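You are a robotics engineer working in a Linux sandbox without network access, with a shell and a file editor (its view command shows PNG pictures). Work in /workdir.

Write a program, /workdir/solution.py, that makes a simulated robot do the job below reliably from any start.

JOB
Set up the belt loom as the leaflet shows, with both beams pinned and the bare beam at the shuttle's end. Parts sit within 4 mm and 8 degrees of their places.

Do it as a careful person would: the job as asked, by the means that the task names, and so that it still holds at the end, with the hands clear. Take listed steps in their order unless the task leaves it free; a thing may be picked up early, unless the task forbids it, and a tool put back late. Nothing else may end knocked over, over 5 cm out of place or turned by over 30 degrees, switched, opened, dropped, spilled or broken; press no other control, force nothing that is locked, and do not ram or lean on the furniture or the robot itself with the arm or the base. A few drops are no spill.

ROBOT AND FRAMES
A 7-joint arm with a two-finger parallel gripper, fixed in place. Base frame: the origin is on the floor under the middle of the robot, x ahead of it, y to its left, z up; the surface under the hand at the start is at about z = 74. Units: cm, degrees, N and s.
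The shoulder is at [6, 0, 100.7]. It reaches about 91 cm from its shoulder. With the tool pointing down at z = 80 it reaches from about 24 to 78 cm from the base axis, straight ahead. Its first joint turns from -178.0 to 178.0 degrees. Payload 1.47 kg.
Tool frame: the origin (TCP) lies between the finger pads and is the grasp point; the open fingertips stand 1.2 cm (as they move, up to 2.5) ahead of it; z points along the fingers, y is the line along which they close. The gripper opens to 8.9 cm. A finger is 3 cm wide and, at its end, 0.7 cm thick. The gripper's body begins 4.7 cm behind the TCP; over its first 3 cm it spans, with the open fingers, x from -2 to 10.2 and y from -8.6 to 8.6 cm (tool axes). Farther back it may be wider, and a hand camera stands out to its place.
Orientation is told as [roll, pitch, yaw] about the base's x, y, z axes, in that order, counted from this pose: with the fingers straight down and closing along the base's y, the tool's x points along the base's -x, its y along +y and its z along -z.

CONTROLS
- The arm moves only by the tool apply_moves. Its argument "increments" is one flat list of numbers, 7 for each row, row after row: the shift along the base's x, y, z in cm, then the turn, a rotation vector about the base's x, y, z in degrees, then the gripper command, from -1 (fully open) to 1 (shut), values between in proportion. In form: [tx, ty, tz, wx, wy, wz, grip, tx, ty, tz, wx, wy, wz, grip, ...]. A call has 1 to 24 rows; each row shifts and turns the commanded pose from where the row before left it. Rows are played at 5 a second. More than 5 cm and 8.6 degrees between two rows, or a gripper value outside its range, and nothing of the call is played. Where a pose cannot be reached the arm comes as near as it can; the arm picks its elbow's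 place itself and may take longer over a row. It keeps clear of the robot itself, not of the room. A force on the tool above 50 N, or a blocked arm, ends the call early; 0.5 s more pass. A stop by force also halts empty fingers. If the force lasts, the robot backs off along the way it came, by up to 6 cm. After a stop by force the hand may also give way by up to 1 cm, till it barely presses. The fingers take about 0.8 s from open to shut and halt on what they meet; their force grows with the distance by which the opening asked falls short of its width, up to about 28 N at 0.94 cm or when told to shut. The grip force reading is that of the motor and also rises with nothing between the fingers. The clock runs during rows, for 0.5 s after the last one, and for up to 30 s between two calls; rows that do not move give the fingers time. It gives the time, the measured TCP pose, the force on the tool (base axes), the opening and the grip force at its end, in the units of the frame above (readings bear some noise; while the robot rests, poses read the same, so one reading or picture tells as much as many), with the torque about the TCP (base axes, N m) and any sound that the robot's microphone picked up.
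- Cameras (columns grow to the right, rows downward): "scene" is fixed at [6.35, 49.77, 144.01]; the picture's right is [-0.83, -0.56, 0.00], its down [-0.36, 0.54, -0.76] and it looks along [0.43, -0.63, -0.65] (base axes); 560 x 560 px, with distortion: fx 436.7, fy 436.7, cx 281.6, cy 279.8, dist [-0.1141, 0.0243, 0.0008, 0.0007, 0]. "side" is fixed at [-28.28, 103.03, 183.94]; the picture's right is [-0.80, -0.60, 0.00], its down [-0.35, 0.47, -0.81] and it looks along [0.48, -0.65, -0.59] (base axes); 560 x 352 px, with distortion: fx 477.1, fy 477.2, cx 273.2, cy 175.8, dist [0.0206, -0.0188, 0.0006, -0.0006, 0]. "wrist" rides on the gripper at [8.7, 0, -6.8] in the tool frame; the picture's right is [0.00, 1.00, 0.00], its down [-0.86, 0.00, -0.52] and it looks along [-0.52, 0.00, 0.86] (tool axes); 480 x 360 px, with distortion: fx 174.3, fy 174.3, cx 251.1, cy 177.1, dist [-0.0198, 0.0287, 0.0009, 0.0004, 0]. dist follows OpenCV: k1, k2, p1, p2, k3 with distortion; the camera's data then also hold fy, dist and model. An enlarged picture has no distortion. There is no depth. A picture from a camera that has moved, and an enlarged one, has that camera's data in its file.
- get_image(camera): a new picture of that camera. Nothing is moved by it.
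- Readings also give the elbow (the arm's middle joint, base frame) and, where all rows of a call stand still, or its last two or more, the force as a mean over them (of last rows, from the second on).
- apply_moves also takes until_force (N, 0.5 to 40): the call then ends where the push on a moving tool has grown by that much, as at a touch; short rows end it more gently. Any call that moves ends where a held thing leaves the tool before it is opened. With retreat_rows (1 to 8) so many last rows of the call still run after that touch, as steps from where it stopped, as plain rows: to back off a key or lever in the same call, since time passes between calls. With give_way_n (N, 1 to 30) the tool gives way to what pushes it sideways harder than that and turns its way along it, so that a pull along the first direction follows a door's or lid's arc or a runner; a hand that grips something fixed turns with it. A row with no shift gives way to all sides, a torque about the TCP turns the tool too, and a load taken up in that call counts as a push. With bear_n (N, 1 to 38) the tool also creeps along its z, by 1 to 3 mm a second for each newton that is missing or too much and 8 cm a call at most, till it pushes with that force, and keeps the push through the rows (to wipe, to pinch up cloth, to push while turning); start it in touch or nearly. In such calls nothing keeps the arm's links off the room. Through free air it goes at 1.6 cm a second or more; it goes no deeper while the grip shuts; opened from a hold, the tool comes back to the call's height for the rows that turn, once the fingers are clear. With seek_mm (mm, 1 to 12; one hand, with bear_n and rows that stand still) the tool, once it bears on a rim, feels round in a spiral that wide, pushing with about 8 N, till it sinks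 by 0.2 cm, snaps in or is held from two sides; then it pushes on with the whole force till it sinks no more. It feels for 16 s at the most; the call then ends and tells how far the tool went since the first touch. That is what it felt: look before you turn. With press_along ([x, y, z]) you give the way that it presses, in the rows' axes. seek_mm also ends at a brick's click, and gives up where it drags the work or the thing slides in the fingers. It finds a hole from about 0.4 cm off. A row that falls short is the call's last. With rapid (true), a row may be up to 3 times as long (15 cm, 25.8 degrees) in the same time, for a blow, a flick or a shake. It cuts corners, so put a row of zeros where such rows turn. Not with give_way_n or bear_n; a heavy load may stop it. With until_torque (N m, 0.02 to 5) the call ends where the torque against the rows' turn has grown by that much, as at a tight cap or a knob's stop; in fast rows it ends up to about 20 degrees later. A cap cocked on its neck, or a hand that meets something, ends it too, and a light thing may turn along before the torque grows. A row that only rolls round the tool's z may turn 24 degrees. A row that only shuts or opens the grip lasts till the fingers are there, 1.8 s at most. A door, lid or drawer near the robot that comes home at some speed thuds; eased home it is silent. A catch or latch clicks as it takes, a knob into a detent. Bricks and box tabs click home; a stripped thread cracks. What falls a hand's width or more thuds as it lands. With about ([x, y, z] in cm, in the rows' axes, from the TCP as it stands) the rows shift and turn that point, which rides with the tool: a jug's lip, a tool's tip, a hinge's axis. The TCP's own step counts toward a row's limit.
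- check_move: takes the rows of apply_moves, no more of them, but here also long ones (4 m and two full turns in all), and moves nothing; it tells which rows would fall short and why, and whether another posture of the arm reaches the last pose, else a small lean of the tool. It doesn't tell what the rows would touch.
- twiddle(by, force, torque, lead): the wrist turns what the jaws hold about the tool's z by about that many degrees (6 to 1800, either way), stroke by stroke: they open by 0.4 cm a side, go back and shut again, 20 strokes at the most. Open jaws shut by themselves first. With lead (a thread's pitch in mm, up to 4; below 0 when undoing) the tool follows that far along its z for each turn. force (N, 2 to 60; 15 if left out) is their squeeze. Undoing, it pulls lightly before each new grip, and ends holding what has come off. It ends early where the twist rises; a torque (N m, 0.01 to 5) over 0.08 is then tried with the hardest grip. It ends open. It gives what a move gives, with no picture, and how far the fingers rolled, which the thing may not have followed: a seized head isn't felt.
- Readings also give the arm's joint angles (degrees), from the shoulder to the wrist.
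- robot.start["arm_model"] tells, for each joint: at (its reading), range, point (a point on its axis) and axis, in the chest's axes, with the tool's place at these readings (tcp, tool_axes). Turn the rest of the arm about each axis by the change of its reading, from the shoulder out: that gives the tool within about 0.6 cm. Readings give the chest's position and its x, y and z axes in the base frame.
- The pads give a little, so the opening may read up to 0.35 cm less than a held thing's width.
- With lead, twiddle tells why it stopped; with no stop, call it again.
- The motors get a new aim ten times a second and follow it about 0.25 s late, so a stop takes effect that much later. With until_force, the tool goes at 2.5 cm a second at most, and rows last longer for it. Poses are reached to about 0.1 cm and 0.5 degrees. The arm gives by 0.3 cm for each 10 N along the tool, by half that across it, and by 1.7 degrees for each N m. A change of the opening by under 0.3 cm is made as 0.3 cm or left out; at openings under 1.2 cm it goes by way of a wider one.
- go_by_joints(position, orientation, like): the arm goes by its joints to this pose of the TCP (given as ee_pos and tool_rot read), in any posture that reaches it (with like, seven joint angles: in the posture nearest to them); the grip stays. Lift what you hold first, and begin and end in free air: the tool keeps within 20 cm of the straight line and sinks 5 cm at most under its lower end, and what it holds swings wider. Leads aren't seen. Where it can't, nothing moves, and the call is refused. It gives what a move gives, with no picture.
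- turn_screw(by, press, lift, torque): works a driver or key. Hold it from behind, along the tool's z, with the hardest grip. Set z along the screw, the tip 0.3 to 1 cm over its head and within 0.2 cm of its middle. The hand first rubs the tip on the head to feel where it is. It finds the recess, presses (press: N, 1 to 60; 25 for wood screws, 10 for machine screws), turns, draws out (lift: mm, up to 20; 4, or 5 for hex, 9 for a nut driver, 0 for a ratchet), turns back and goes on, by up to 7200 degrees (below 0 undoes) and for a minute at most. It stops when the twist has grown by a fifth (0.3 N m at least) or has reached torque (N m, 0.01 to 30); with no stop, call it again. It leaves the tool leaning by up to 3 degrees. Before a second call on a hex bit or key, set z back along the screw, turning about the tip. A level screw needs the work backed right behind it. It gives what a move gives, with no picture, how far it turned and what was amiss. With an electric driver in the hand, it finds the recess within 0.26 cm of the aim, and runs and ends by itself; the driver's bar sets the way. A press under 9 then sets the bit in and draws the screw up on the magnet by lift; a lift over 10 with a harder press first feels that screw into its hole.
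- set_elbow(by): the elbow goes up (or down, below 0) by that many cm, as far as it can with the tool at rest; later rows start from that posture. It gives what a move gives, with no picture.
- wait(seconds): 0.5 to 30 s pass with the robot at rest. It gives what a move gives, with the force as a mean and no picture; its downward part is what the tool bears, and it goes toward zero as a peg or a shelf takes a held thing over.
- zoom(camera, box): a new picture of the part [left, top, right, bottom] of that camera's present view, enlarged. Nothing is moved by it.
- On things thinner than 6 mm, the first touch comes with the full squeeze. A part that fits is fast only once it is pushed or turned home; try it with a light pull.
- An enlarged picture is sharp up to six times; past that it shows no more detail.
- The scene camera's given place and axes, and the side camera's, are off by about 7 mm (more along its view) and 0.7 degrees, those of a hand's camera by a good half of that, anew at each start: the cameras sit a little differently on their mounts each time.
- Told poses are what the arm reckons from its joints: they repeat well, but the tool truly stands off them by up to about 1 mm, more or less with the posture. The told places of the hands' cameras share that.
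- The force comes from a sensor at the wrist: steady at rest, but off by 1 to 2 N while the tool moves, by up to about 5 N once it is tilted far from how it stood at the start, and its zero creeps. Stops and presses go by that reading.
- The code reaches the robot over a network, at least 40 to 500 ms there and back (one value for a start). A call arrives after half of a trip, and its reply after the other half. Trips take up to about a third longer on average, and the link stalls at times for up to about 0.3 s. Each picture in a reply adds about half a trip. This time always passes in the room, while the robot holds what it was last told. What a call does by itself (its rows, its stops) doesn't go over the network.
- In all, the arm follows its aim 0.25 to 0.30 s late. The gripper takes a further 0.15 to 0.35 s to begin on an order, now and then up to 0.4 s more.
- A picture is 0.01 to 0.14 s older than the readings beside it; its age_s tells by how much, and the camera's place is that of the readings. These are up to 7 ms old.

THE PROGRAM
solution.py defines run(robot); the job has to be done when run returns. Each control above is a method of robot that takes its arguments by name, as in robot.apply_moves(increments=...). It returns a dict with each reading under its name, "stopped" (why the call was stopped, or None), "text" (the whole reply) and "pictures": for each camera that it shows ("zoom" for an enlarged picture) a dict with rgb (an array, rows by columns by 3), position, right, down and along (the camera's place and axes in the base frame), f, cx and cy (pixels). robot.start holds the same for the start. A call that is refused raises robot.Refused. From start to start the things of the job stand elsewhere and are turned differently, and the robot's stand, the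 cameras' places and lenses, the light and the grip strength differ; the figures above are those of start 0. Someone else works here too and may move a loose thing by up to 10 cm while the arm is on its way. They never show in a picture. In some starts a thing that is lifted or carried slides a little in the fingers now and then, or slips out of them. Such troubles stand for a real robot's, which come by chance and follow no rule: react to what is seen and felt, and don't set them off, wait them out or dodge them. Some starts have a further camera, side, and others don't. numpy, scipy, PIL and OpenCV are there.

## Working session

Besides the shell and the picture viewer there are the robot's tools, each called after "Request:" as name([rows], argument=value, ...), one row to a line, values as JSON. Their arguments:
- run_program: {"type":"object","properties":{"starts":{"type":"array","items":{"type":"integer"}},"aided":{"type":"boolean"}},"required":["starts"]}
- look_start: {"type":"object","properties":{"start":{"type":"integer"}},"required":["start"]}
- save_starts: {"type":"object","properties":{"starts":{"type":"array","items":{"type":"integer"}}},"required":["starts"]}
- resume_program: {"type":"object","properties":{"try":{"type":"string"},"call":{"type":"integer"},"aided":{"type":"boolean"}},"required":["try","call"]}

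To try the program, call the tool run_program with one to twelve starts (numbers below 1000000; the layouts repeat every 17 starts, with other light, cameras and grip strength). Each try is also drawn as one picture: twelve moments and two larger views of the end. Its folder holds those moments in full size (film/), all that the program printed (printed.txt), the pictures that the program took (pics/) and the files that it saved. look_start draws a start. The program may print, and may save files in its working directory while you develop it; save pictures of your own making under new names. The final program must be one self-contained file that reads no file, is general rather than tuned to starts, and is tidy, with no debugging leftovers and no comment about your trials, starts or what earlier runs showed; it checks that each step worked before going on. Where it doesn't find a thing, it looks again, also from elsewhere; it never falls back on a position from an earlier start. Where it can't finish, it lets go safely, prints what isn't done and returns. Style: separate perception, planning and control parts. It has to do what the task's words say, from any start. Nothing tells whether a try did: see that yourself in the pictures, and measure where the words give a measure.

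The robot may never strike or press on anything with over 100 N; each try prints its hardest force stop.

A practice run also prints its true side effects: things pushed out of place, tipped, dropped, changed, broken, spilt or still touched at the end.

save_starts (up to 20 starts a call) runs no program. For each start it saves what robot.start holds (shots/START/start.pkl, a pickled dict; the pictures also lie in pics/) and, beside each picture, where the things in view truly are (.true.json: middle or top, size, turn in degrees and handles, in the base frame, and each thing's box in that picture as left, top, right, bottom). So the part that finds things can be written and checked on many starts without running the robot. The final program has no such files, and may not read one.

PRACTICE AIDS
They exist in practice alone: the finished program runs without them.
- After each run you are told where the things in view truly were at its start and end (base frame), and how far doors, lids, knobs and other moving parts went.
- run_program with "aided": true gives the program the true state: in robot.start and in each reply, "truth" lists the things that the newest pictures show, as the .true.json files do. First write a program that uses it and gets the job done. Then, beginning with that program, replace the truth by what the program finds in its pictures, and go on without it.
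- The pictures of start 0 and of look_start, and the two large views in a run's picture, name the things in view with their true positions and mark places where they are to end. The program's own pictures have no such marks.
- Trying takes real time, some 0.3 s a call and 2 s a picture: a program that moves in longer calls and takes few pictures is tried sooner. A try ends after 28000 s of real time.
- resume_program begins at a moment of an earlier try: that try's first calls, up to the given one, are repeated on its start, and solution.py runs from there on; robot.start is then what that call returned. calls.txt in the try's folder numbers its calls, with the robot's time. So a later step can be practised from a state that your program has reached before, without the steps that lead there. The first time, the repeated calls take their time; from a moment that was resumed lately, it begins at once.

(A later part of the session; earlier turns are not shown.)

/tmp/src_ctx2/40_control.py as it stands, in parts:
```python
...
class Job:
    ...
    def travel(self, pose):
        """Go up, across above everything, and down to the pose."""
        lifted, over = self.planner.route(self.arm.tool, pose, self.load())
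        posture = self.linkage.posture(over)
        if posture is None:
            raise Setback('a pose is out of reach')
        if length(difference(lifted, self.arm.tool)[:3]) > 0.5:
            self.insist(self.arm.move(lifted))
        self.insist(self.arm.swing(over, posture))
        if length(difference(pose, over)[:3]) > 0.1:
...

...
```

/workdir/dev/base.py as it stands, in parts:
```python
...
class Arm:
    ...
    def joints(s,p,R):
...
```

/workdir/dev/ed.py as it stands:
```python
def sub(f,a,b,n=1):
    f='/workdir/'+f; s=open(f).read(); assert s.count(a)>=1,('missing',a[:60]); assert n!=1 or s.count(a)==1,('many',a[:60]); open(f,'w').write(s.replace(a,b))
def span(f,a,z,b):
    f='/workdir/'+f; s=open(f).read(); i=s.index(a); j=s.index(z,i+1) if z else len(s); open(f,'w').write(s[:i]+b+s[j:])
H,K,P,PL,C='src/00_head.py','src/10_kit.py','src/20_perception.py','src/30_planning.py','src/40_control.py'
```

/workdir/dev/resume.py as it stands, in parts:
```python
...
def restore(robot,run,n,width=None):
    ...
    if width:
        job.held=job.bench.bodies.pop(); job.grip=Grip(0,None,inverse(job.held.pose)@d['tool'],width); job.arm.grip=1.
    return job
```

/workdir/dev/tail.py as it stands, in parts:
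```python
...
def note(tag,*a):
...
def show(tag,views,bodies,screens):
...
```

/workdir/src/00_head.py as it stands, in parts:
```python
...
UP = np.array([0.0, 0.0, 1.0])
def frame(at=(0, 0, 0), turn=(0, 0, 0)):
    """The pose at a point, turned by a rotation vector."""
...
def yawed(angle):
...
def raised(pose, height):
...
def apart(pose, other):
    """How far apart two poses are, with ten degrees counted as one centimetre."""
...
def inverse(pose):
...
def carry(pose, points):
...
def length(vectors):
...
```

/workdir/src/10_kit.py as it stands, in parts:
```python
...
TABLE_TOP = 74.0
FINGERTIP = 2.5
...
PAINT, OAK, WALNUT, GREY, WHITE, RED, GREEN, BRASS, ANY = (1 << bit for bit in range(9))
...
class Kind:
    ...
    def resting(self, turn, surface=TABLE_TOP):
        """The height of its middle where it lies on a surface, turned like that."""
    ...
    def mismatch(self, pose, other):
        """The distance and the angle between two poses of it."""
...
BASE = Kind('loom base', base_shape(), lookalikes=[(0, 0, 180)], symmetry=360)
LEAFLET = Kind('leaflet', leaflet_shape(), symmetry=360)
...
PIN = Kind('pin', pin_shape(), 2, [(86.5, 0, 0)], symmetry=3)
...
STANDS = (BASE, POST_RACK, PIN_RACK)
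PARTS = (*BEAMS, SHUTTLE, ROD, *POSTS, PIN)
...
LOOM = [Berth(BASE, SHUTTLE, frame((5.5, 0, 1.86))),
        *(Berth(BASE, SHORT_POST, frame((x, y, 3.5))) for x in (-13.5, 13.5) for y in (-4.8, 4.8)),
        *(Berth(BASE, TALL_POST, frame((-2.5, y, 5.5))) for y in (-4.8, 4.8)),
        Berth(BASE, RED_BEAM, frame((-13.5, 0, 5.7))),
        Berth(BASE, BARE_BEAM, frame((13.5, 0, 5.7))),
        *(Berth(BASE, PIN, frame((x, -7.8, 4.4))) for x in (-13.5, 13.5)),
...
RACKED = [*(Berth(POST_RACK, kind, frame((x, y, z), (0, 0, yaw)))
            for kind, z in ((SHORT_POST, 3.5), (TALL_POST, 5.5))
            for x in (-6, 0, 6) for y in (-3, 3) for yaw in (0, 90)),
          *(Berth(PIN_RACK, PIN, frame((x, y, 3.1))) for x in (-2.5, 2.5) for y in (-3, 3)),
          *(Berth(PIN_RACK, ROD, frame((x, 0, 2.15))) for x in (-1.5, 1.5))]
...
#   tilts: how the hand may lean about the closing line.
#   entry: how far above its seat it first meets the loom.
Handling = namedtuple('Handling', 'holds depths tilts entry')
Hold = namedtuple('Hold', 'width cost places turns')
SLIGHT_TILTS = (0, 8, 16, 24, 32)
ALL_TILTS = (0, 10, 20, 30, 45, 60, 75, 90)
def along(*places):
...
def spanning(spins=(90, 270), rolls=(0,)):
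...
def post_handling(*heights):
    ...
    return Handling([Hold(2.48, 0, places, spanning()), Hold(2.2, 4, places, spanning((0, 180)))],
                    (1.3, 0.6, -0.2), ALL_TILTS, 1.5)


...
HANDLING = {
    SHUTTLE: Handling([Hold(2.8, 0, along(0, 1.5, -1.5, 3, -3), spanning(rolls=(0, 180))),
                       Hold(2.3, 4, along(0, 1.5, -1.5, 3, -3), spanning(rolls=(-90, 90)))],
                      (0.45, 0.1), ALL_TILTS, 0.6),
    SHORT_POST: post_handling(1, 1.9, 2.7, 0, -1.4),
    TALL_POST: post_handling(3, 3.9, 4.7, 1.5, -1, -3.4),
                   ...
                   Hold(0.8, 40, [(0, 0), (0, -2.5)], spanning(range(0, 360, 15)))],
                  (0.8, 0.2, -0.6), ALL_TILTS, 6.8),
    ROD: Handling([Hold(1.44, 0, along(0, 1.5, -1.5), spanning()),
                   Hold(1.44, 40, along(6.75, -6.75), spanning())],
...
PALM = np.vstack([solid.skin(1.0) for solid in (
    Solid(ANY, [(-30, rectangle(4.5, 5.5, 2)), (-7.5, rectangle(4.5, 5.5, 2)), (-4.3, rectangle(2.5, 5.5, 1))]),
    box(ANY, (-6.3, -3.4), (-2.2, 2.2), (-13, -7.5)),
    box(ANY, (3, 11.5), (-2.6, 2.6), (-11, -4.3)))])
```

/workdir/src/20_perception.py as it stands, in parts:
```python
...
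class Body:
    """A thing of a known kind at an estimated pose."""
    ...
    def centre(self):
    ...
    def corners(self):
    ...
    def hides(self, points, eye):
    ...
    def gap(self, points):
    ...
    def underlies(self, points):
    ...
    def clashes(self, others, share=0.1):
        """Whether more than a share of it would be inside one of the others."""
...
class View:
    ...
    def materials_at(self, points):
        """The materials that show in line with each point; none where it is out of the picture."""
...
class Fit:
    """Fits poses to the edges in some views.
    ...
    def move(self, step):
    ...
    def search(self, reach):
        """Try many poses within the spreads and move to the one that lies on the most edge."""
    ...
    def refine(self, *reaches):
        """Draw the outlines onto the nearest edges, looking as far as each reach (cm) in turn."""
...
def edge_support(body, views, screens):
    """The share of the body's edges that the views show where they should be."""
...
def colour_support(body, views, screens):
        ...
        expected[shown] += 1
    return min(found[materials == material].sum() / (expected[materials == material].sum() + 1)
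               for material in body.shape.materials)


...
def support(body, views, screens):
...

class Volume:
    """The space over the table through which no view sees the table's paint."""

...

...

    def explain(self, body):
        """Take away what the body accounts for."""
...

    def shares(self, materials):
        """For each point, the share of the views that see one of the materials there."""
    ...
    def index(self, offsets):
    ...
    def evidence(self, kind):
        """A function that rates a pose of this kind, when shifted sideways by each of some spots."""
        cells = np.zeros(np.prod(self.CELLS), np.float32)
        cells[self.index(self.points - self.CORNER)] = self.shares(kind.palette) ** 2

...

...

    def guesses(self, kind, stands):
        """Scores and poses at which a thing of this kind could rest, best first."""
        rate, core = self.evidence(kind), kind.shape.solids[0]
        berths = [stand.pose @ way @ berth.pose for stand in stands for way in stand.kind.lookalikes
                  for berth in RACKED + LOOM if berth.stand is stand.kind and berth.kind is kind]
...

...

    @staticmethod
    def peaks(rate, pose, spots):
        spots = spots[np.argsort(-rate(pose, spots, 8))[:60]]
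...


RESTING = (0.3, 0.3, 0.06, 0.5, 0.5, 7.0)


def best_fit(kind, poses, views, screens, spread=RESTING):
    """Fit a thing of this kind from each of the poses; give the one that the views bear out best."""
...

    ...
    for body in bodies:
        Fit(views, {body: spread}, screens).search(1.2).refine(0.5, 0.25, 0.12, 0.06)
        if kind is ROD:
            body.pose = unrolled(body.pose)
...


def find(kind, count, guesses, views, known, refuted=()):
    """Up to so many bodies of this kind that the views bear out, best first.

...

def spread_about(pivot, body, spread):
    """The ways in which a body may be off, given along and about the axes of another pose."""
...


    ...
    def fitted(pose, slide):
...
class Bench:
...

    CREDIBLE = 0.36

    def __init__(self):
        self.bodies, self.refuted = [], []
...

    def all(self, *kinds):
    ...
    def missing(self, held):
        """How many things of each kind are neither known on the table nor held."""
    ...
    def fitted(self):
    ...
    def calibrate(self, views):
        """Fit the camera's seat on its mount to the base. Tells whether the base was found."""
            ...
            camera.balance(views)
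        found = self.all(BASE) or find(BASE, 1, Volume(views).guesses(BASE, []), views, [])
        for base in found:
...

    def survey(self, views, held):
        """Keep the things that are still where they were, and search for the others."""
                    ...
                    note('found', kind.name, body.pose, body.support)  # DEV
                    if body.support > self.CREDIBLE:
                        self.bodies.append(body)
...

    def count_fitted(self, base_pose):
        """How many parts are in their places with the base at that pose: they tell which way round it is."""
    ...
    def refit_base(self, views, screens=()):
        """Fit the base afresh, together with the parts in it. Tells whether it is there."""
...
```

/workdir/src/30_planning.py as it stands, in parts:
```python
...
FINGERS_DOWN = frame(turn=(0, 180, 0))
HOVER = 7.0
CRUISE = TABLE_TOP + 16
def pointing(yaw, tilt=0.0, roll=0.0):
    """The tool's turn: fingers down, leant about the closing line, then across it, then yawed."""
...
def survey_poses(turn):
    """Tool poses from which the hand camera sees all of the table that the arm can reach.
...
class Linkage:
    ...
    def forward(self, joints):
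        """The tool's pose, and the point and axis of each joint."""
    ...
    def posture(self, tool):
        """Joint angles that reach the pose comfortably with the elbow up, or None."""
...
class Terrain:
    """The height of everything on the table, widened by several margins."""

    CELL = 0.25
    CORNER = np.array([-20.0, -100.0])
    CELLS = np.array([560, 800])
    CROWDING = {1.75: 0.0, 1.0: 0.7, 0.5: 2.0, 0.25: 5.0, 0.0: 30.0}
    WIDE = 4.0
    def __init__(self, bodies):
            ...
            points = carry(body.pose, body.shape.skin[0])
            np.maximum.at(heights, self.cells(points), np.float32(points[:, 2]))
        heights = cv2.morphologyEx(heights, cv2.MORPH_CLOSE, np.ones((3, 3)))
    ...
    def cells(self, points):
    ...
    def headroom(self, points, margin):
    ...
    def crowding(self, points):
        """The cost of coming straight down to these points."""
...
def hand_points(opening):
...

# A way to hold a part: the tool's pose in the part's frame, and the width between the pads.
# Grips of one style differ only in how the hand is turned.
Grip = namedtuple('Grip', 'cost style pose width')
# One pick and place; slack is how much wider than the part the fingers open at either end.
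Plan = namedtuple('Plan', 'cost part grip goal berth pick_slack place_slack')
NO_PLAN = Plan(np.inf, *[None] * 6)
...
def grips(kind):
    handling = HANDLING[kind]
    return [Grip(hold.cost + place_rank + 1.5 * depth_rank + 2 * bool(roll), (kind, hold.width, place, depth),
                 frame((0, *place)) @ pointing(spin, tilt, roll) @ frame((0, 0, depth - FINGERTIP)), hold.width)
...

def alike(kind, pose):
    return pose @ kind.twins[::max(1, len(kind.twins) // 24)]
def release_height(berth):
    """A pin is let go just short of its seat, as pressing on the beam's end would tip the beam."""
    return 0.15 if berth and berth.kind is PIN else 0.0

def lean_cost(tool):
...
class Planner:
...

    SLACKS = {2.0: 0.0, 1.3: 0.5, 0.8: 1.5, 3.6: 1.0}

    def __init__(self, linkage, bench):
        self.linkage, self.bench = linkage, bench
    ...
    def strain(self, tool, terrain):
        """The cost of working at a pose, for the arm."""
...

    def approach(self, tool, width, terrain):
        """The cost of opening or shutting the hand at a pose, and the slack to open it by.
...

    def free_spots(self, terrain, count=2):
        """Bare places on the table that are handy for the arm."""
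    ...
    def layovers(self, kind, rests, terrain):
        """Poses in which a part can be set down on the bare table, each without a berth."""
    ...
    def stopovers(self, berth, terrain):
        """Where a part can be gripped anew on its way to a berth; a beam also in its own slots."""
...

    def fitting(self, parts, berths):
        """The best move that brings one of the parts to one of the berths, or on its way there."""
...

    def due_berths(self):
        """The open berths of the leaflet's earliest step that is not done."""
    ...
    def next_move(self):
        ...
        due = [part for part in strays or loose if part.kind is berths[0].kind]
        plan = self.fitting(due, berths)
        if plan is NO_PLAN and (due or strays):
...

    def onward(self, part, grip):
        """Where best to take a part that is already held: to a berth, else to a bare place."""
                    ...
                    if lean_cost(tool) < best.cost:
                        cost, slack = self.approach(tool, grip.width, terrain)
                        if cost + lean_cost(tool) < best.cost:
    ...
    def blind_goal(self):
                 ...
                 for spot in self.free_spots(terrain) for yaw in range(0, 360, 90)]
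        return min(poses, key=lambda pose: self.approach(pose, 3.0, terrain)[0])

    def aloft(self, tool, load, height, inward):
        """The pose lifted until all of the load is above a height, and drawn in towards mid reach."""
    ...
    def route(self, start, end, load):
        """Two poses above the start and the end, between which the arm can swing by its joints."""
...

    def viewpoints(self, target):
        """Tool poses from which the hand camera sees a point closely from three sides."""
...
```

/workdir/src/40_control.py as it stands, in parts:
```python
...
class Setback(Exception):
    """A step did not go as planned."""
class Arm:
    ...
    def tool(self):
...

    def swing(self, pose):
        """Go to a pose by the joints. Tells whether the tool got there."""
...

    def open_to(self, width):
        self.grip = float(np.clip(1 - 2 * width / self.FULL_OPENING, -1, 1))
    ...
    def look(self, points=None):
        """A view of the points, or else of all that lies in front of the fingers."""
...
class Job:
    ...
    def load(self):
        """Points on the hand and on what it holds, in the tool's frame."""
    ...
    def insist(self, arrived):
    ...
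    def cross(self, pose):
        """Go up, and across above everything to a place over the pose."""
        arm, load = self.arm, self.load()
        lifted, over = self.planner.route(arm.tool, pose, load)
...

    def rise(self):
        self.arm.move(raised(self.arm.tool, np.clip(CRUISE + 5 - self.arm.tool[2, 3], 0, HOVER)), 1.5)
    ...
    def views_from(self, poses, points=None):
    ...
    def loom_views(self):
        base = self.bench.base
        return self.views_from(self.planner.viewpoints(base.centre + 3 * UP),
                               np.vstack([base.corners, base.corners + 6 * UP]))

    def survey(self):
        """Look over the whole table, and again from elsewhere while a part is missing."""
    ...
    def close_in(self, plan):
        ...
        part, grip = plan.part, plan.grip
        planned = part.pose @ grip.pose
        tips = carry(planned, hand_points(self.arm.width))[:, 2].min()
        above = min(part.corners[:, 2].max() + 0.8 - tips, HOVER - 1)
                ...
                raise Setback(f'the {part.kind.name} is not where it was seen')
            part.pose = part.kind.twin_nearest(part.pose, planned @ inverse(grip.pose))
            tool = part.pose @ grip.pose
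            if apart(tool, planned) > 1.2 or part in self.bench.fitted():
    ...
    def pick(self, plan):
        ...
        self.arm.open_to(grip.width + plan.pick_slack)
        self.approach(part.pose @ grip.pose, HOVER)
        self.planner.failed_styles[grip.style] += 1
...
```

Request:
resume_program(try="017_start59", call=592, aided=true)

```text
start 59: the program ran to its end; ended at 1868 s after 803 calls; force stops 1, the hardest at 51 N; side effects: none; picture: runs/027_start59/film.png
truly, at the start (base frame, cm): loom base middle [36.5, -5.6, 75.3], turned -92.0 degrees; short post middle [61.6, 14.0, 77.8], turned 153.0 degrees; short post middle [55.1, -0.6, 77.8], turned -64.0 degrees; short post middle [50.4, 2.4, 77.8], turned 92.0 degrees; short post middle [61.7, 30.6, 77.8], turned -9.0 degrees; tall post middle [52.6, 24.3, 80.8], turned -79.0 degrees; tall post middle [53.8, 18.4, 80.8], turned -79.0 degrees; red warp beam middle [49.6, -26.2, 75.2], turned -84.0 degrees; bare beam middle [50.4, -33.6, 75.2], turned -90.0 degrees; heddle rod middle [42.8, -44.4, 77.9], turned -107.0 degrees; brass pin middle [38.8, -47.3, 78.9], turned -107.0 degrees; brass pin middle [44.5, -49.1, 78.9], turned -107.0 degrees; weaving shuttle middle [35.5, 22.7, 75.2], turned -59.0 degrees; pin rack middle [42.4, -45.8, 75.8], turned -107.0 degrees
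truly, at the end (base frame, cm): loom base middle [36.6, -5.7, 75.3], turned -92.0 degrees; short post middle [31.3, -19.0, 78.8], turned 88.0 degrees; short post middle [42.0, 7.6, 78.8], turned -93.0 degrees; short post middle [32.4, 8.0, 78.8], turned 86.0 degrees; short post middle [40.9, -19.4, 78.8], turned -92.0 degrees; tall post middle [31.9, -3.0, 80.8], turned -93.0 degrees; tall post middle [41.5, -3.4, 80.8], turned 87.0 degrees; red warp beam middle [37.3, 7.8, 81.0], turned -93.0 degrees; bare beam middle [36.1, -19.2, 81.0], turned 88.0 degrees; heddle rod middle [42.8, -44.4, 78.0], turned -107.0 degrees; brass pin middle [29.5, 8.1, 79.7], turned 28.0 degrees; brass pin middle [44.6, -49.1, 78.9], turned -90.0 degrees; weaving shuttle middle [36.4, -11.2, 77.2], turned -92.0 degrees; post rack middle [49.7, 23.7, 75.3], turned -79.0 degrees
1 199 ([29.5, 8.1, 79.7], 1) ([29.5, 8.1, 79.7], 1)
```

```bash
cd /workdir; grep -a " X " runs/026_start59/log.txt | tail -5;  grep -a " X " runs/026_start59/log.txt | tr -d '()' | awk '{print $12}' | sort | uniq -c; grep -a -B2 -A2 stopped runs/027_start59/log.txt; grep -ah "stopped" runs/0{09,11,16,17}_*/log.txt | cut -d' ' -f3- | sed 's/(.*//; s/[0-9]\+/N/g' | sort | uniq -c
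```

```text
1552 X 134 (-0.13 -0.08 0.01) (0.00 0.70 3.20) ((29.30 8.10 79.60) 1) ((29.30 8.10 79.70) 2)
1557 X 135 (0.02 0.05 0.21) (0.10 0.20 -0.80) ((29.40 8.10 79.90) 1) ((29.40 8.10 79.70) 1)
1562 X 136 (0.08 -0.00 0.31) (-0.60 0.30 -0.90) ((29.50 8.10 79.90) 1) ((29.50 8.20 79.70) 1)
1567 X 137 (0.01 -0.05 0.23) (0.00 1.00 4.40) ((29.40 8.10 79.60) 0) ((29.40 8.10 79.70) 1)
1572 X 138 (0.08 0.07 0.26) (0.50 2.20 8.10) ((29.20 8.20 79.70) 1) ((29.30 8.10 80.90) 11)
      2 79.50
     19 79.60
     22 79.70
     17 79.80
     48 79.90
     30 80.00
      1 80.10
939 X 3 (0.11 0.01 0.22) (0.10 10.30 36.30) ((29.30 8.20 79.70) 1) ((29.40 8.20 79.70) 0)
945 X 4 (0.11 0.32 -0.01) (-0.40 1.80 47.90) ((29.40 8.20 79.70) 1) ((29.40 8.20 79.70) 0)
948 stopped in row 1: the force on the tool passed its limit at  (-0.90 -0.10 -0.10) [29.34 8.15 85.07|180.0 0.8 162.7]
950 X 5 (0.09 -0.01 0.26) (-0.90 -0.10 -0.10) ((29.40 8.10 79.80) 0) ((29.40 8.10 79.70) 1)
955 X 6 (0.18 0.10 0.25) (-0.90 0.00 11.70) ((29.50 8.20 79.70) 2) ((29.50 8.20 79.70) 1)
--
970 X 9 (0.15 0.17 -0.11) (-1.10 1.80 38.40) ((29.40 8.20 79.70) 1) ((29.30 7.90 79.70) 1)
976 X 10 (-0.03 0.17 -0.18) (-1.10 0.70 41.20) ((29.40 8.10 79.70) 0) ((29.20 7.90 79.60) 2)
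979 stopped in row 1: the held thing left the tool; the commande (-0.70 -0.10 2.30) [29.36 8.10 84.98|179.7 0.6 162.8]
982 X 11 (-0.06 -0.03 -0.06) (-0.10 -0.30 3.60) ((29.30 8.20 79.60) 1) ((29.30 8.10 79.70) 0)
986 X 12 (0.04 0.02 -0.03) (0.00 -0.70 0.50) ((29.20 8.20 79.70) 1) ((29.20 8.20 79.70) 2)
     29 in row N: it sank and bears again, or is held from t 
     15 in row N: the force on the tool changed by as much  
    142 in row N: the force on the tool changed by as much a 
     15 in row N: the held thing left the tool; the commande 
      5 stopped the held thing left the tool; the commanded pose is now the measured one
      1 the arm was stopped on its way
```

```bash
cd /workdir && for r in 026 027; do grep -a " X " runs/${r}_start59/log.txt | tr -d '()' | awk '{printf "%d ",$9} END{print ""}'; done; grep -a " X " runs/027_start59/log.txt | head -14; for f in runs/0{09,11,17}_*/log.txt; do awk '$2=="===="{p=($4=="pin")} p&&$2=="lowered"{printf "%s,%s ",$5,$8}' $f | tr -d '()'; done
```

```text
4 3 0 0 4 0 4 6 0 0 0 0 5 8 0 0 4 0 0 0 0 0 0 5 8 1 0 0 0 3 0 4 0 0 0 0 0 0 5 8 12 2 0 0 0 6 0 0 0 6 0 0 0 0 0 0 0 0 3 0 4 0 4 0 2 0 0 -1 0 0 5 9 0 0 0 4 0 3 0 5 3 0 0 3 0 0 0 3 0 0 0 0 0 0 0 0 0 0 4 4 4 0 0 0 0 0 0 2 0 0 0 0 0 0 6 -1 0 0 0 0 0 0 0 0 0 0 0 0 0 0 0 0 0 0 3 0 0 4 8 
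12 19 27 36 47 0 11 19 27 38 41 3 0 3 0 0 0 2 0 0 0 1 0 2 2 2 2 0 2 3 0 0 2 0 0 0 2 0 2 0 3 3 3 0 0 0 0 0 0 2 2 2 2 0 2 2 2 3 0 2 0 3 0 2 2 2 0 3 1 0 0 0 0 4 0 0 0 0 0 2 2 2 0 2 0 2 0 0 0 2 0 0 0 0 0 0 2 0 3 0 2 0 2 2 2 0 0 0 2 2 2 2 0 4 1 2 2 3 0 0 2 1 2 0 1 0 2 0 2 1 2 0 0 0 0 2 2 2 3 0 0 0 2 2 2 2 2 2 0 0 0 2 2 2 2 2 2 0 0 0 0 2 5 0 0 2 3 0 0 0 2 0 0 0 0 0 0 0 0 2 3 3 2 2 0 2 2 2 0 0 4 1 2 0 2 0 2 2 0 0 
925 X 0 (0.08 0.02 0.25) (-2.50 2.40 12.70) ((29.40 8.20 79.70) 1) ((29.40 8.20 79.70) 0)
930 X 1 (0.16 0.06 0.25) (-0.30 1.00 19.90) ((29.40 8.20 79.70) 1) ((29.40 8.20 79.70) 1)
934 X 2 (0.17 0.06 0.19) (-0.10 7.90 27.50) ((29.40 8.30 79.70) 2) ((29.40 8.20 79.70) 1)
939 X 3 (0.11 0.01 0.22) (0.10 10.30 36.30) ((29.30 8.20 79.70) 1) ((29.40 8.20 79.70) 0)
945 X 4 (0.11 0.32 -0.01) (-0.40 1.80 47.90) ((29.40 8.20 79.70) 1) ((29.40 8.20 79.70) 0)
950 X 5 (0.09 -0.01 0.26) (-0.90 -0.10 -0.10) ((29.40 8.10 79.80) 0) ((29.40 8.10 79.70) 1)
955 X 6 (0.18 0.10 0.25) (-0.90 0.00 11.70) ((29.50 8.20 79.70) 2) ((29.50 8.20 79.70) 1)
960 X 7 (0.16 0.12 0.25) (0.70 2.90 19.00) ((29.40 8.20 79.70) 2) ((29.40 8.20 79.70) 1)
965 X 8 (0.10 -0.05 0.18) (0.70 7.70 27.30) ((29.40 8.20 79.70) 1) ((29.40 8.10 79.70) 1)
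970 X 9 (0.15 0.17 -0.11) (-1.10 1.80 38.40) ((29.40 8.20 79.70) 1) ((29.30 7.90 79.70) 1)
976 X 10 (-0.03 0.17 -0.18) (-1.10 0.70 41.20) ((29.40 8.10 79.70) 0) ((29.20 7.90 79.60) 2)
982 X 11 (-0.06 -0.03 -0.06) (-0.10 -0.30 3.60) ((29.30 8.20 79.60) 1) ((29.30 8.10 79.70) 0)
986 X 12 (0.04 0.02 -0.03) (0.00 -0.70 0.50) ((29.20 8.20 79.70) 1) ((29.20 8.20 79.70) 2)
991 X 13 (-0.05 0.05 -0.07) (-0.90 -2.50 3.20) ((29.20 8.20 79.70) 1) ((29.30 8.20 79.70) 1)
0.47,0.10 0.48,-0.10 0.51,-0.50 0.48,-0.50 0.43,-1.10 0.55,-0.60 0.43,-0.60 0.48,-0.70 0.46,-0.20 0.47,-0.30 0.46,-0.40 0.34,-0.60 0.24,-1.30 0.04,1.00 0.16,-1.40 0.16,-1.20 0.17,-0.10 0.21,-0.30 0.22,-0.40 0.23,-0.30 0.29,-0.40 0.10,-0.20 0.06,1.40 0.09,-0.70 0.07,-0.30 0.19,-0.40 0.13,-0.10 0.20,-0.40 0.10,1.00 0.27,-0.30 0.09,-0.30 0.27,-0.10 0.25,-0.50 
```

```bash
cd /workdir
cat > /tmp/e.py <<'E'
exec(open('/workdir/dev/ed.py').read())
# ---- kit
sub(K,"""#   entry: how far above its seat it first meets the loom.
Handling = namedtuple('Handling', 'holds depths tilts entry')""","""#   entry: how far above its seat it first meets the loom.
#   skews: turns of its own by which the closing fingers may square it up, if nothing else will do.
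Handling = namedtuple('Handling', 'holds depths tilts entry skews', defaults=[()])""")
sub(K,"SLIGHT_TILTS = (0, 8","LAST_RESORT = 40\nSLIGHT_TILTS = (0, 8")
sub(K,", 40, ",", LAST_RESORT, ",0)
sub(K,"(1.3, 0.6, -0.2), ALL_TILTS, 1.5)","(1.3, 0.6, -0.2), ALL_TILTS, 1.5, [(0, 0, -20), (0, 0, 20)])")
sub(K,"(0.45, 0.1), ALL_TILTS, 0.6)","(0.45, 0.1), ALL_TILTS, 0.6, [(0, -20, 0), (0, 20, 0)])")
sub(K,"(0.8, 0.2, -0.6), ALL_TILTS, 6.8)","(0.4, 0.1, -0.25, -0.6), ALL_TILTS, 6.8)")
sub(K,"Hold(1.44, 0, along(0, 1.5, -1.5), spanning())","Hold(1.44, 0, along(0, 1.5, -1.5), spanning(rolls=(0, -20, 20)))")
# ---- planning
sub(PL,"0.25: 5.0, 0.0: 30.0}","0.25: 5.0, 0.0: LAST_RESORT}")
sub(PL,'''"""The height of everything on the table, widened by several margins."""''','''"""The height of everything on the table, widened by several margins.

    Parts count as a little higher than they are, so that the fingers never graze them.
    """''')
sub(PL,"np.float32(points[:, 2]))","np.float32(points[:, 2] + 0.35 * (body.kind in PARTS)))")
span(PL,"# A way to hold a part","# One pick and place",'''# A way to hold a part: the tool's pose in the part's frame as it takes it and as it holds it,
# and the width between the pads. Grips of one style differ only in how the hand is turned.
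Grip = namedtuple('Grip', 'cost style taking pose width')
''')
span(PL,"    handling = HANDLING[kind]\n    return [Grip","def alike",'''    handling, found = HANDLING[kind], []
    tilts = np.union1d(handling.tilts, np.negative(handling.tilts))
    for hold in handling.holds:
        for place, depth, (spin, roll), tilt in itertools.product(hold.places, handling.depths, hold.turns, tilts):
            cost = hold.cost + hold.places.index(place) + 1.5 * handling.depths.index(depth) + 2 * bool(roll)
            pose = frame((0, *place)) @ pointing(spin, tilt, roll) @ frame((0, 0, depth - FINGERTIP))
            grip = Grip(cost, (kind, hold.width, place, depth), pose, pose, hold.width)
            found += [grip, *(grip._replace(cost=cost + LAST_RESORT, taking=frame(turn=skew) @ pose)
                              for skew in handling.skews)]
    return found


''')
sub(PL,"return 0.15 if berth","return 0.3 if berth")
span(PL,"    def approach(self, tool, width, terrain):","    def free_spots",'''    def approach(self, tool, width, part, terrain):
        """The cost of opening or shutting the hand round a part, and the slack to open it by.

        The open hand comes and goes vertically, so none of it may lie under the part.
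        """
        def hand(opening):
            return carry(tool, hand_points(round(opening, 1)))

        shut = terrain.crowding(hand(width))
        choices = [(cost + max(shut, terrain.crowding(hand(width + slack))), slack)
                   for slack, cost in self.SLACKS.items() if shut < np.inf]
        for cost, slack in sorted(choices):
            if cost < np.inf and not part.hides(hand(width + slack - 0.5), part.centre + 1000 * UP).any():
                return cost + self.strain(tool, terrain), slack
        return np.inf, None

    def transfer(self, part, start, goal, berth, terrain, limit):
        """The cheapest way to take a part from one pose to another, if it is under the limit."""
        ends, choices = alike(part.kind, goal), [grip for grip in grips(part.kind) if grip.cost < limit]
        if not choices:
            return NO_PLAN
        costs = np.array([grip.cost + 0.8 * self.failed_styles[grip.style] ** 2 for grip in choices])
        picks = start @ np.array([grip.taking for grip in choices])
        places = raised(ends, release_height(berth)) @ np.array([[grip.pose] for grip in choices])
        bounds = (costs + lean_cost(picks))[:, None] + lean_cost(places)
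        known = {}

        def approach(tool, width, pose):
            key = (width, *np.round(tool[:3], 2).ravel())
            if key not in known:
                known[key] = self.approach(tool, width, Body(part.kind, pose), terrain)
            return known[key]

        best = NO_PLAN
        for row, column in zip(*np.unravel_index(np.argsort(bounds, axis=None), bounds.shape)):
            grip, bound = choices[row], bounds[row, column]
            if bound >= limit:
                break
            picking, pick_slack = approach(picks[row], grip.width, start)
            if bound + picking < limit:
                placing, place_slack = approach(places[row, column], grip.width, goal)
                if bound + picking + placing < limit:
                    limit = bound + picking + placing
                    best = Plan(limit, part, grip, ends[column], berth, pick_slack, place_slack)
        return best

''')
span(PL,"    def fitting(self, parts, berths):","    def due_berths",'''    def fitting(self, parts, berths, limit):
        """The best move that brings one of the parts to one of the berths, or on its way there."""
        best = NO_PLAN
        tasks = [(part, self.bench.base.pose @ berth.pose, berth, terrain)
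                 for part, terrain in zip(parts, map(self.terrain, parts)) for berth in berths]
        for part, seat, berth, terrain in tasks:
            plan = self.transfer(part, part.pose, seat, berth, terrain, min(limit, best.cost))
            best = plan if plan.cost < best.cost else best
        limit = min(limit, best.cost - self.REGRIP)
        for part, seat, berth, terrain in tasks:
            for pose, stop in self.stopovers(berth, terrain) if limit > 0 else ():
                first = self.transfer(part, part.pose, pose, stop, terrain, limit)
                if first is not NO_PLAN:
                    second = self.transfer(part, pose, seat, berth, terrain, limit - first.cost)
                    if second is not NO_PLAN:
                        best, limit = first, first.cost + second.cost
        return best

    def clearing(self, parts, limit):
        """The best move that takes the first of the parts that can be got at to a bare place."""
        best = NO_PLAN
        for part in parts:
            terrain = self.terrain(part)
            for rest in part.kind.rests:
                for pose, _ in self.layovers(part.kind, [rest], self.terrain()):
                    plan = self.transfer(part, part.pose, pose, None, terrain, min(limit, best.cost))
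                    best = plan if plan.cost < best.cost else best
                if best is not NO_PLAN:
                    return best
        return best

''')
sub(PL,"0.8: 1.5, 3.6: 1.0}\n","0.8: 1.5, 3.6: 1.0}\n    REGRIP = 16\n")
span(PL,"        plan = self.fitting(due, berths)","    def onward",'''        places = np.array([part.centre for part in due + strays]
                          + [(self.bench.base.pose @ berth.pose)[:3, 3] for berth in berths])
        gaps = {part: part.gap(places).min() for part in loose if part not in due}
        neighbours = sorted((part for part in gaps if gaps[part] < 8), key=gaps.get)
        for limit in (LAST_RESORT, np.inf) if due or strays else ():
            plan = self.fitting(due, berths, limit)
            if plan is NO_PLAN:
                plan = self.clearing(dict.fromkeys(strays + neighbours + due), limit)
            if plan is not NO_PLAN:
                return plan
        return NO_PLAN

''')
sub(PL,"cost, slack = self.approach(tool, grip.width, terrain)","cost, slack = self.approach(tool, grip.width, Body(part.kind, end), terrain)")
sub(PL,"key=lambda pose: self.approach(pose, 3.0, terrain)[0])","key=lambda pose: terrain.crowding(carry(pose, PALM)) + self.strain(pose, terrain))")
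span(PL,"    def viewpoints",None,'''    def viewpoints(self, target, load):
        """Tool poses from which the hand camera sees a point closely from three sides."""
        terrain = self.terrain()
        x, y, _ = target - self.linkage.shoulder
        azimuth = np.degrees(np.arctan2(y, x))
        for side, tilt in ((270, -15), (180, 15), (90, -15)):
            ideal = frame(target) @ pointing(azimuth + side, tilt) @ frame((2, 0, -19))
            for inward in range(0, 30, 4):
                pose = self.aloft(ideal, load, CRUISE, inward)
                if terrain.headroom(carry(pose, load), Terrain.WIDE) > 2 and self.strain(pose, terrain) < np.inf:
                    yield pose
                    break
''')
# ---- perception
sub(P,"""    return min(found[materials == material].sum() / (expected[materials == material].sum() + 1)
               for material in body.shape.materials)""","""    doubt = 1 + 0.02 * expected.sum()
    return min((found[materials == material].sum() + doubt) / (expected[materials == material].sum() + doubt)
               for material in body.shape.materials)""")
span(P,"class Volume:","    def explain",'''def table_top(views):
    """Points all over the table's top, and those of them at which its paint shows."""
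    ground = Volume.CORNER + Volume.CELL * np.argwhere(np.ones((*Volume.CELLS[:2], 1))) + 0.25 * UP
    painted = (sum(view.materials_at(ground) & PAINT > 0 for view in views) >= 2).reshape(Volume.CELLS[:2])
    patches, _ = ndimage.label(ndimage.binary_opening(painted, iterations=2))
    top = np.uint8((patches > 0) & (np.bincount(patches.ravel())[patches] > 1000))
    if top.any():
        top = cv2.erode(cv2.fillConvexPoly(top, cv2.convexHull(cv2.findNonZero(top)), 1), None, iterations=2)
    return ground[top.ravel() > 0], ground[cv2.erode(painted & top, None).ravel() > 0]


class Volume:
    """The space over some ground through which no view sees the table's paint."""

    CELL = 0.5
    CORNER = np.array([0.0, -90.0, TABLE_TOP - 0.25])
    CELLS = (240, 360, 72)
    STRIDES = np.array([CELLS[1] * CELLS[2], CELLS[2], 1])

    def __init__(self, views, ground, height, known=()):
        layers = []
        for level in np.arange(self.CELL / 2, height, self.CELL):
            points = ground + level * UP
            for view in views:
                points = points[view.materials_at(points) & PAINT == 0]
            layers.append(points)
        self.points = np.vstack(layers)
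        self.seen = np.column_stack([view.materials_at(self.points) for view in views])
        for body in known:
            self.explain(body)

''')
sub(P,"        cells[self.index(self.points - self.CORNER)] = self.shares(kind.palette) ** 2","        cells.put(self.index(self.points - self.CORNER), self.shares(kind.palette) ** 2, mode='clip')")
span(P,"        rate, core = self.evidence(kind), kind.shape.solids[0]\n        berths","    @staticmethod\n    def peaks",'''        rate = self.evidence(kind)
        found = [(1.35 * rate(pose)[0], pose) for pose in berth_poses(kind, stands)]
        for rest in kind.rests:
            core = kind.shape.solids[-1 if rest[2, 2] < -0.5 else 0]
            likely = self.points[self.shares(core.material) > 0.3]
            surfaces = np.full(len(likely), TABLE_TOP)
            for stand in stands:
                surfaces[stand.underlies(likely)] = stand.centre[2] + stand.shape.corners[:, 2].max()
            for surface in np.unique(surfaces):
                lying = raised(rest, kind.resting(rest, surface))
                anchor = carry(lying, core.centre)
                spots = likely[(surfaces == surface) & (abs(likely[:, 2] - anchor[2]) <= self.CELL / 2)] * (1 - UP)
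                for yaw in range(0, 360, 6):
                    found += self.peaks(rate, yawed(yaw) @ frame(anchor * (UP - 1)) @ lying, spots)
        return sorted(found, key=lambda guess: -guess[0])

    def leaning_guesses(self, kind):
        """The same for a part that has come to rest at any angle, against something else."""
        rate, core = self.evidence(kind), kind.shape.solids[0]
        merit = self.shares(core.material) + 2 * self.shares(kind.palette)
        spots = self.points[np.argsort(-merit)[:min(3000, np.sum(merit > 1.4))]] - self.CORNER * UP
        found = []
        for turn in Rotation.random(1500, random_state=0).as_rotvec(degrees=True):
            found += self.peaks(rate, frame(self.CORNER * UP, turn) @ frame(-core.centre), spots)
        return sorted(found, key=lambda guess: -guess[0])

''')
sub(P,"def table_top(views):",'''def berth_poses(kind, stands):
    """The poses of all places that the stands have for a kind, whichever way round they are."""
    return [stand.pose @ way @ berth.pose for stand in stands for way in stand.kind.lookalikes
            for berth in RACKED + LOOM if berth.stand is stand.kind and berth.kind is kind]


def table_top(views):''')
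sub(P,"RESTING = (0.3, 0.3, 0.06, 0.5, 0.5, 7.0)\n","RESTING = (0.3, 0.3, 0.06, 0.5, 0.5, 7.0)\nLEANING = (0.3, 0.3, 0.3, 7.0, 7.0, 7.0)\n")
sub(P,"        Fit(views, {body: spread}, screens).search(1.2).refine(0.5, 0.25, 0.12, 0.06)\n","""        for _ in range(2 if spread is LEANING else 1):
            Fit(views, {body: spread}, screens).search(1.2).refine(0.5, 0.25, 0.12, 0.06)
""")
span(P,"def find(kind","def spread_about",'''def find(kind, count, guesses, views, known, spread=RESTING):
    """Bodies of this kind at the likeliest spots, best first; the search ends when so many are sure."""
    found = []
    solid = [body for body in known if body.kind in PARTS and kind is not PIN]
    while guesses and len(found) < count + 3 and sum(body.support > SURE for body in found) < count:
        top_score, top_pose = guesses[0]
        if Body(kind, top_pose).clashes(solid, 0.3):
            guesses = guesses[1:]
            continue
        near = [length(pose[:2, 3] - top_pose[:2, 3]) < 0.6 * kind.shape.radius for _, pose in guesses]
        rivals = []
        for score, pose in itertools.compress(guesses, near):
            if len(rivals) == 8 or (rivals and score < 0.6 * top_score):
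                break
            if all(kind.mismatch(pose, other)[1] > 20 or abs(pose[2, 3] - other[2, 3]) > 0.5
                   for other in rivals):
                rivals.append(pose)
        body = best_fit(kind, rivals, views, known, spread)
        if spread is LEANING:
            body = best_fit(kind, body.pose @ kind.lookalikes, views, known, spread)
        note('spot', kind.name, top_score, len(rivals), body.pose, body.support)  # DEV
        body.support *= not body.clashes(solid)
        found.append(body)
        guesses = list(itertools.compress(guesses, np.logical_not(near)))
        if body.support > 0.4:
            guesses = [guess for guess in guesses if not Body(kind, guess[1]).clashes([body])]
    return sorted(found, key=lambda body: -body.support)


''')
sub(P,"RESTING = (0.3,","# The support at which a fit is worth a closer look, may be believed, or is beyond doubt.\nFAINT, CREDIBLE, SURE = 0.25, 0.36, 0.57\nRESTING = (0.3,")
sub(P,"    CREDIBLE = 0.36\n\n","")
sub(P,"self.CREDIBLE","CREDIBLE",0)
sub(P,"        found = self.all(BASE) or find(BASE, 1, Volume(views).guesses(BASE, []), views, [])","        found = self.all(BASE) or find(BASE, 1, Volume(views, table_top(views)[0], 6).guesses(BASE, []), views, [])[:1]")
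span(P,"    def survey(self, views, held):","    def count_fitted",'''    def review(self, views):
        """Keep only the things that are still where they were."""
        loom = self.all(BASE) + self.fitted()
        if loom:
            self.refit_base(views)
        for body in self.bodies:
            if body not in loom:
                Fit(views, {body: RESTING}, self.bodies).refine(0.25, 0.12, 0.06)
        note('kept', [(body.kind.name[:5], support(body, views, self.bodies)) for body in self.bodies])  # DEV
        self.bodies = [body for body in self.bodies
                       if support(body, views, self.bodies) > (0.42 if body in loom else 0.52)]

    def trusts(self, body):
        """Whether a body seen from afar can do without a closer look."""
        berthed = any(length(pose[:3, 3] - body.centre) < 0.5 for pose in berth_poses(body.kind, self.all(*STANDS)))
        refuted = any(other.kind is body.kind and length(other.centre - body.centre) < 1.5 for other in self.refuted)
        return not refuted and body.support > (CREDIBLE if body.kind not in PARTS else 0.45 if berthed else SURE)

    def survey(self, views, held):
        """Search for the things that are missing. Gives the parts that need a closer look, best first."""
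        self.review(views)
        self.table, self.paint = table_top(views)
        low, leads = Volume(views, self.table[length(self.table[:, :2]) < 100], 15, self.bodies), []
        for kind, count in self.missing(held).items():
            volume = low
            if kind is LEAFLET:
                volume = Volume(views, np.unique([*self.table, *self.table + (15, 0, 0)], axis=0), 27, self.bodies)
            for body in find(kind, count, volume.guesses(kind, self.all(*STANDS)), views, self.bodies):
                note('found', kind.name, body.pose, body.support)  # DEV
                if kind in self.missing(held) and self.trusts(body):
                    self.bodies.append(body)
                    low.explain(body)
                elif kind in PARTS:
                    leads.append(body)
        for base in self.all(BASE):
            base.pose = max(base.pose @ BASE.lookalikes, key=self.count_fitted)
        yield from sorted(leads, key=lambda body: -body.support)
        for body in self.bodies:
            low.explain(body)
        for kind, count in self.missing(held).items():
            if kind in PARTS:
                yield from find(kind, count, low.leaning_guesses(kind), views, self.bodies, LEANING)

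    def examine(self, lead, views):
        """Search close views for a part in any pose near a lead, and add it if it is there."""
        kind = lead.kind
        ground = self.table[length((self.table - lead.centre)[:, :2]) < kind.shape.radius + 4]
        volume = Volume(views, ground, 15, self.bodies)
        found = [best_fit(kind, lead.pose @ kind.lookalikes, views, self.bodies, LEANING)]
        if edge_support(found[0], views, self.bodies) < 0.68:
            found += find(kind, 1, volume.guesses(kind, self.all(*STANDS)), views, self.bodies)
            found += find(kind, 1, volume.leaning_guesses(kind), views, self.bodies, LEANING)
        best = max(found, key=lambda body: body.support)
        note('examine', kind.name, lead.pose, lead.support, best.pose, best.support, edge_support(best, views, self.bodies))  # DEV
        show('examine', views, [best, lead], self.bodies)  # DEV
        if best.support > CREDIBLE and edge_support(best, views, self.bodies) > 0.52:
            self.bodies.append(best)

''')
# ---- control
span(C,"    def swing(self, pose):","    def open_to",'''    def swing(self, pose, splits=3):
        """Go to a pose by the joints. Tells whether the tool got there.

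        A way that is refused is halved. Its smallest pieces are gone straight, as the arm then
        steers its elbow round the robot's own body.
        """
        start, end = self.linkage.posture(self.tool), self.linkage.posture(pose)
        if end is None:
            raise Setback('a pose is out of reach')
        turn = Rotation.from_matrix((pose @ FINGERS_DOWN.T)[:3, :3]).as_euler('xyz', degrees=True)
        try:
            self.reading = self.robot.go_by_joints(position=pose[:3, 3].tolist(), orientation=turn.tolist(),
                                                   like=end.tolist())
        except self.robot.Refused:
            note('detour', splits)  # DEV
            if not splits or start is None:
                return self.move(pose, 1.5)
            halfway = self.linkage.forward((start + end) / 2)[0]
            return self.swing(halfway, splits - 1) and self.swing(pose, splits - 1)
        if self.reading['stopped']: note('swing stopped', self.reading['stopped'])  # DEV
        return not self.reading['stopped']

''')
span(C,"        arm, load = self.arm, self.load()","    def rise",'''        lifted, over = self.planner.route(self.arm.tool, pose, self.load())
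        if apart(lifted, self.arm.tool) > 0.5:
            self.insist(self.arm.move(lifted))
        self.insist(self.arm.swing(over))

''')
sub(C,"self.planner.viewpoints(base.centre + 3 * UP)","self.planner.viewpoints(base.centre + 3 * UP, self.load())")
span(C,"    def survey(self):","    def approach",'''    def examine(self, lead):
        around = lead.centre + (lead.shape.radius + 3) * np.vstack([np.eye(3), -np.eye(3)])
        views = self.views_from(self.planner.viewpoints(lead.centre, self.load()), around)
        if views:
            self.bench.examine(lead, views)

    def survey(self):
        """Look over the whole table, and again from elsewhere while a part is missing."""
        for _ in range(3):
            views = self.views_from(survey_poses(self.surveys))
            self.surveys += 1
            if not self.calibrated and self.bench.calibrate(views):
                self.calibrated = self.bench.calibrate(self.loom_views() + views)
            for lead in self.bench.survey(views, self.held) if self.calibrated else ():
                if lead.support > FAINT and lead.kind in self.bench.missing(self.held):
                    self.examine(lead)
            show('survey', views, self.bench.bodies, [])  # DEV
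            if not set(self.bench.missing(self.held)) & {BASE, *PARTS}:
                break
        if not self.bench.all(BASE):
            raise Setback('the base was not found')
        self.just_surveyed = True

''')
sub(C,"planned = part.pose @ grip.pose\n        tips","planned = part.pose @ grip.taking\n        tips")
sub(C,"planned @ inverse(grip.pose))\n            tool = part.pose @ grip.pose","planned @ inverse(grip.taking))\n            tool = part.pose @ grip.taking")
sub(C,"self.approach(part.pose @ grip.pose, HOVER)","self.approach(part.pose @ grip.taking, HOVER)")
E
python3 /tmp/e.py; sed -i 's/Grip(0,None,inverse/Grip(0,None,None,inverse/' dev/resume.py; cat dev/t1.py
```

```text
exec(open('/workdir/dev/load.py').read())
for n in sys.argv[1:]:
    d=pickle.load(open(f'/workdir/runs/006_start{n}/d3.pkl','rb')); st=pickle.load(open(f'/workdir/runs/006_start{n}/start.pkl','rb'))
    th=list({(t['name'],tuple(t['centre'])):t for s in d for t in s['truth']}.values())
    cam=Camera(st['pictures']['wrist'],np.eye(4)); views=[View(cam,s['pic']) for s in d if s['cam']=='wrist']; cam.balance(views)
    t0=time.time(); bn=Bench(); bn.calibrate(views)
    print(n,end=' ')
    vol=Volume(views); known=[]; out=[]
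    for k in KINDS:
        res=find(k,k.count+int(os.environ.get('X',0)),vol.guesses(k,[b for b in known if b.kind in STANDS]),views,known); res=[(b.support,b) for b in res]
        if len(res)<k.count: out.append(k.name+' MISSING')
        for i,(r,b) in enumerate(res):
            if i>=k.count: out.append('(%.2f)'%r); continue
            known.append(b); vol.explain(b)
            ts=[t for t in th if t['name'].endswith(k.name)]; e=''
            if ts and (k is not LEAFLET or r<.6):
                t=min(ts,key=lambda t:length(b.centre-t['centre'])); m=k.mismatch(b.pose,frame(t['centre'],(0,0,t['yaw'])))
                e=' ERR %.2f %.1f t%d'%(*m,t['tilt']) if m[0]>.25 or (m[1]>3 and not t['tilt']) else ''
            out.append('%s %.2f%s'%(k.name[:5] if i==0 else '',r,e))
    print(' '.join(out),'%.0fs'%(time.time()-t0))
    if os.environ.get('P'): mont([overlay(views[i],known,z=2) for i in eval(os.environ['P'])],'/tmp/a.png',2,0)
```

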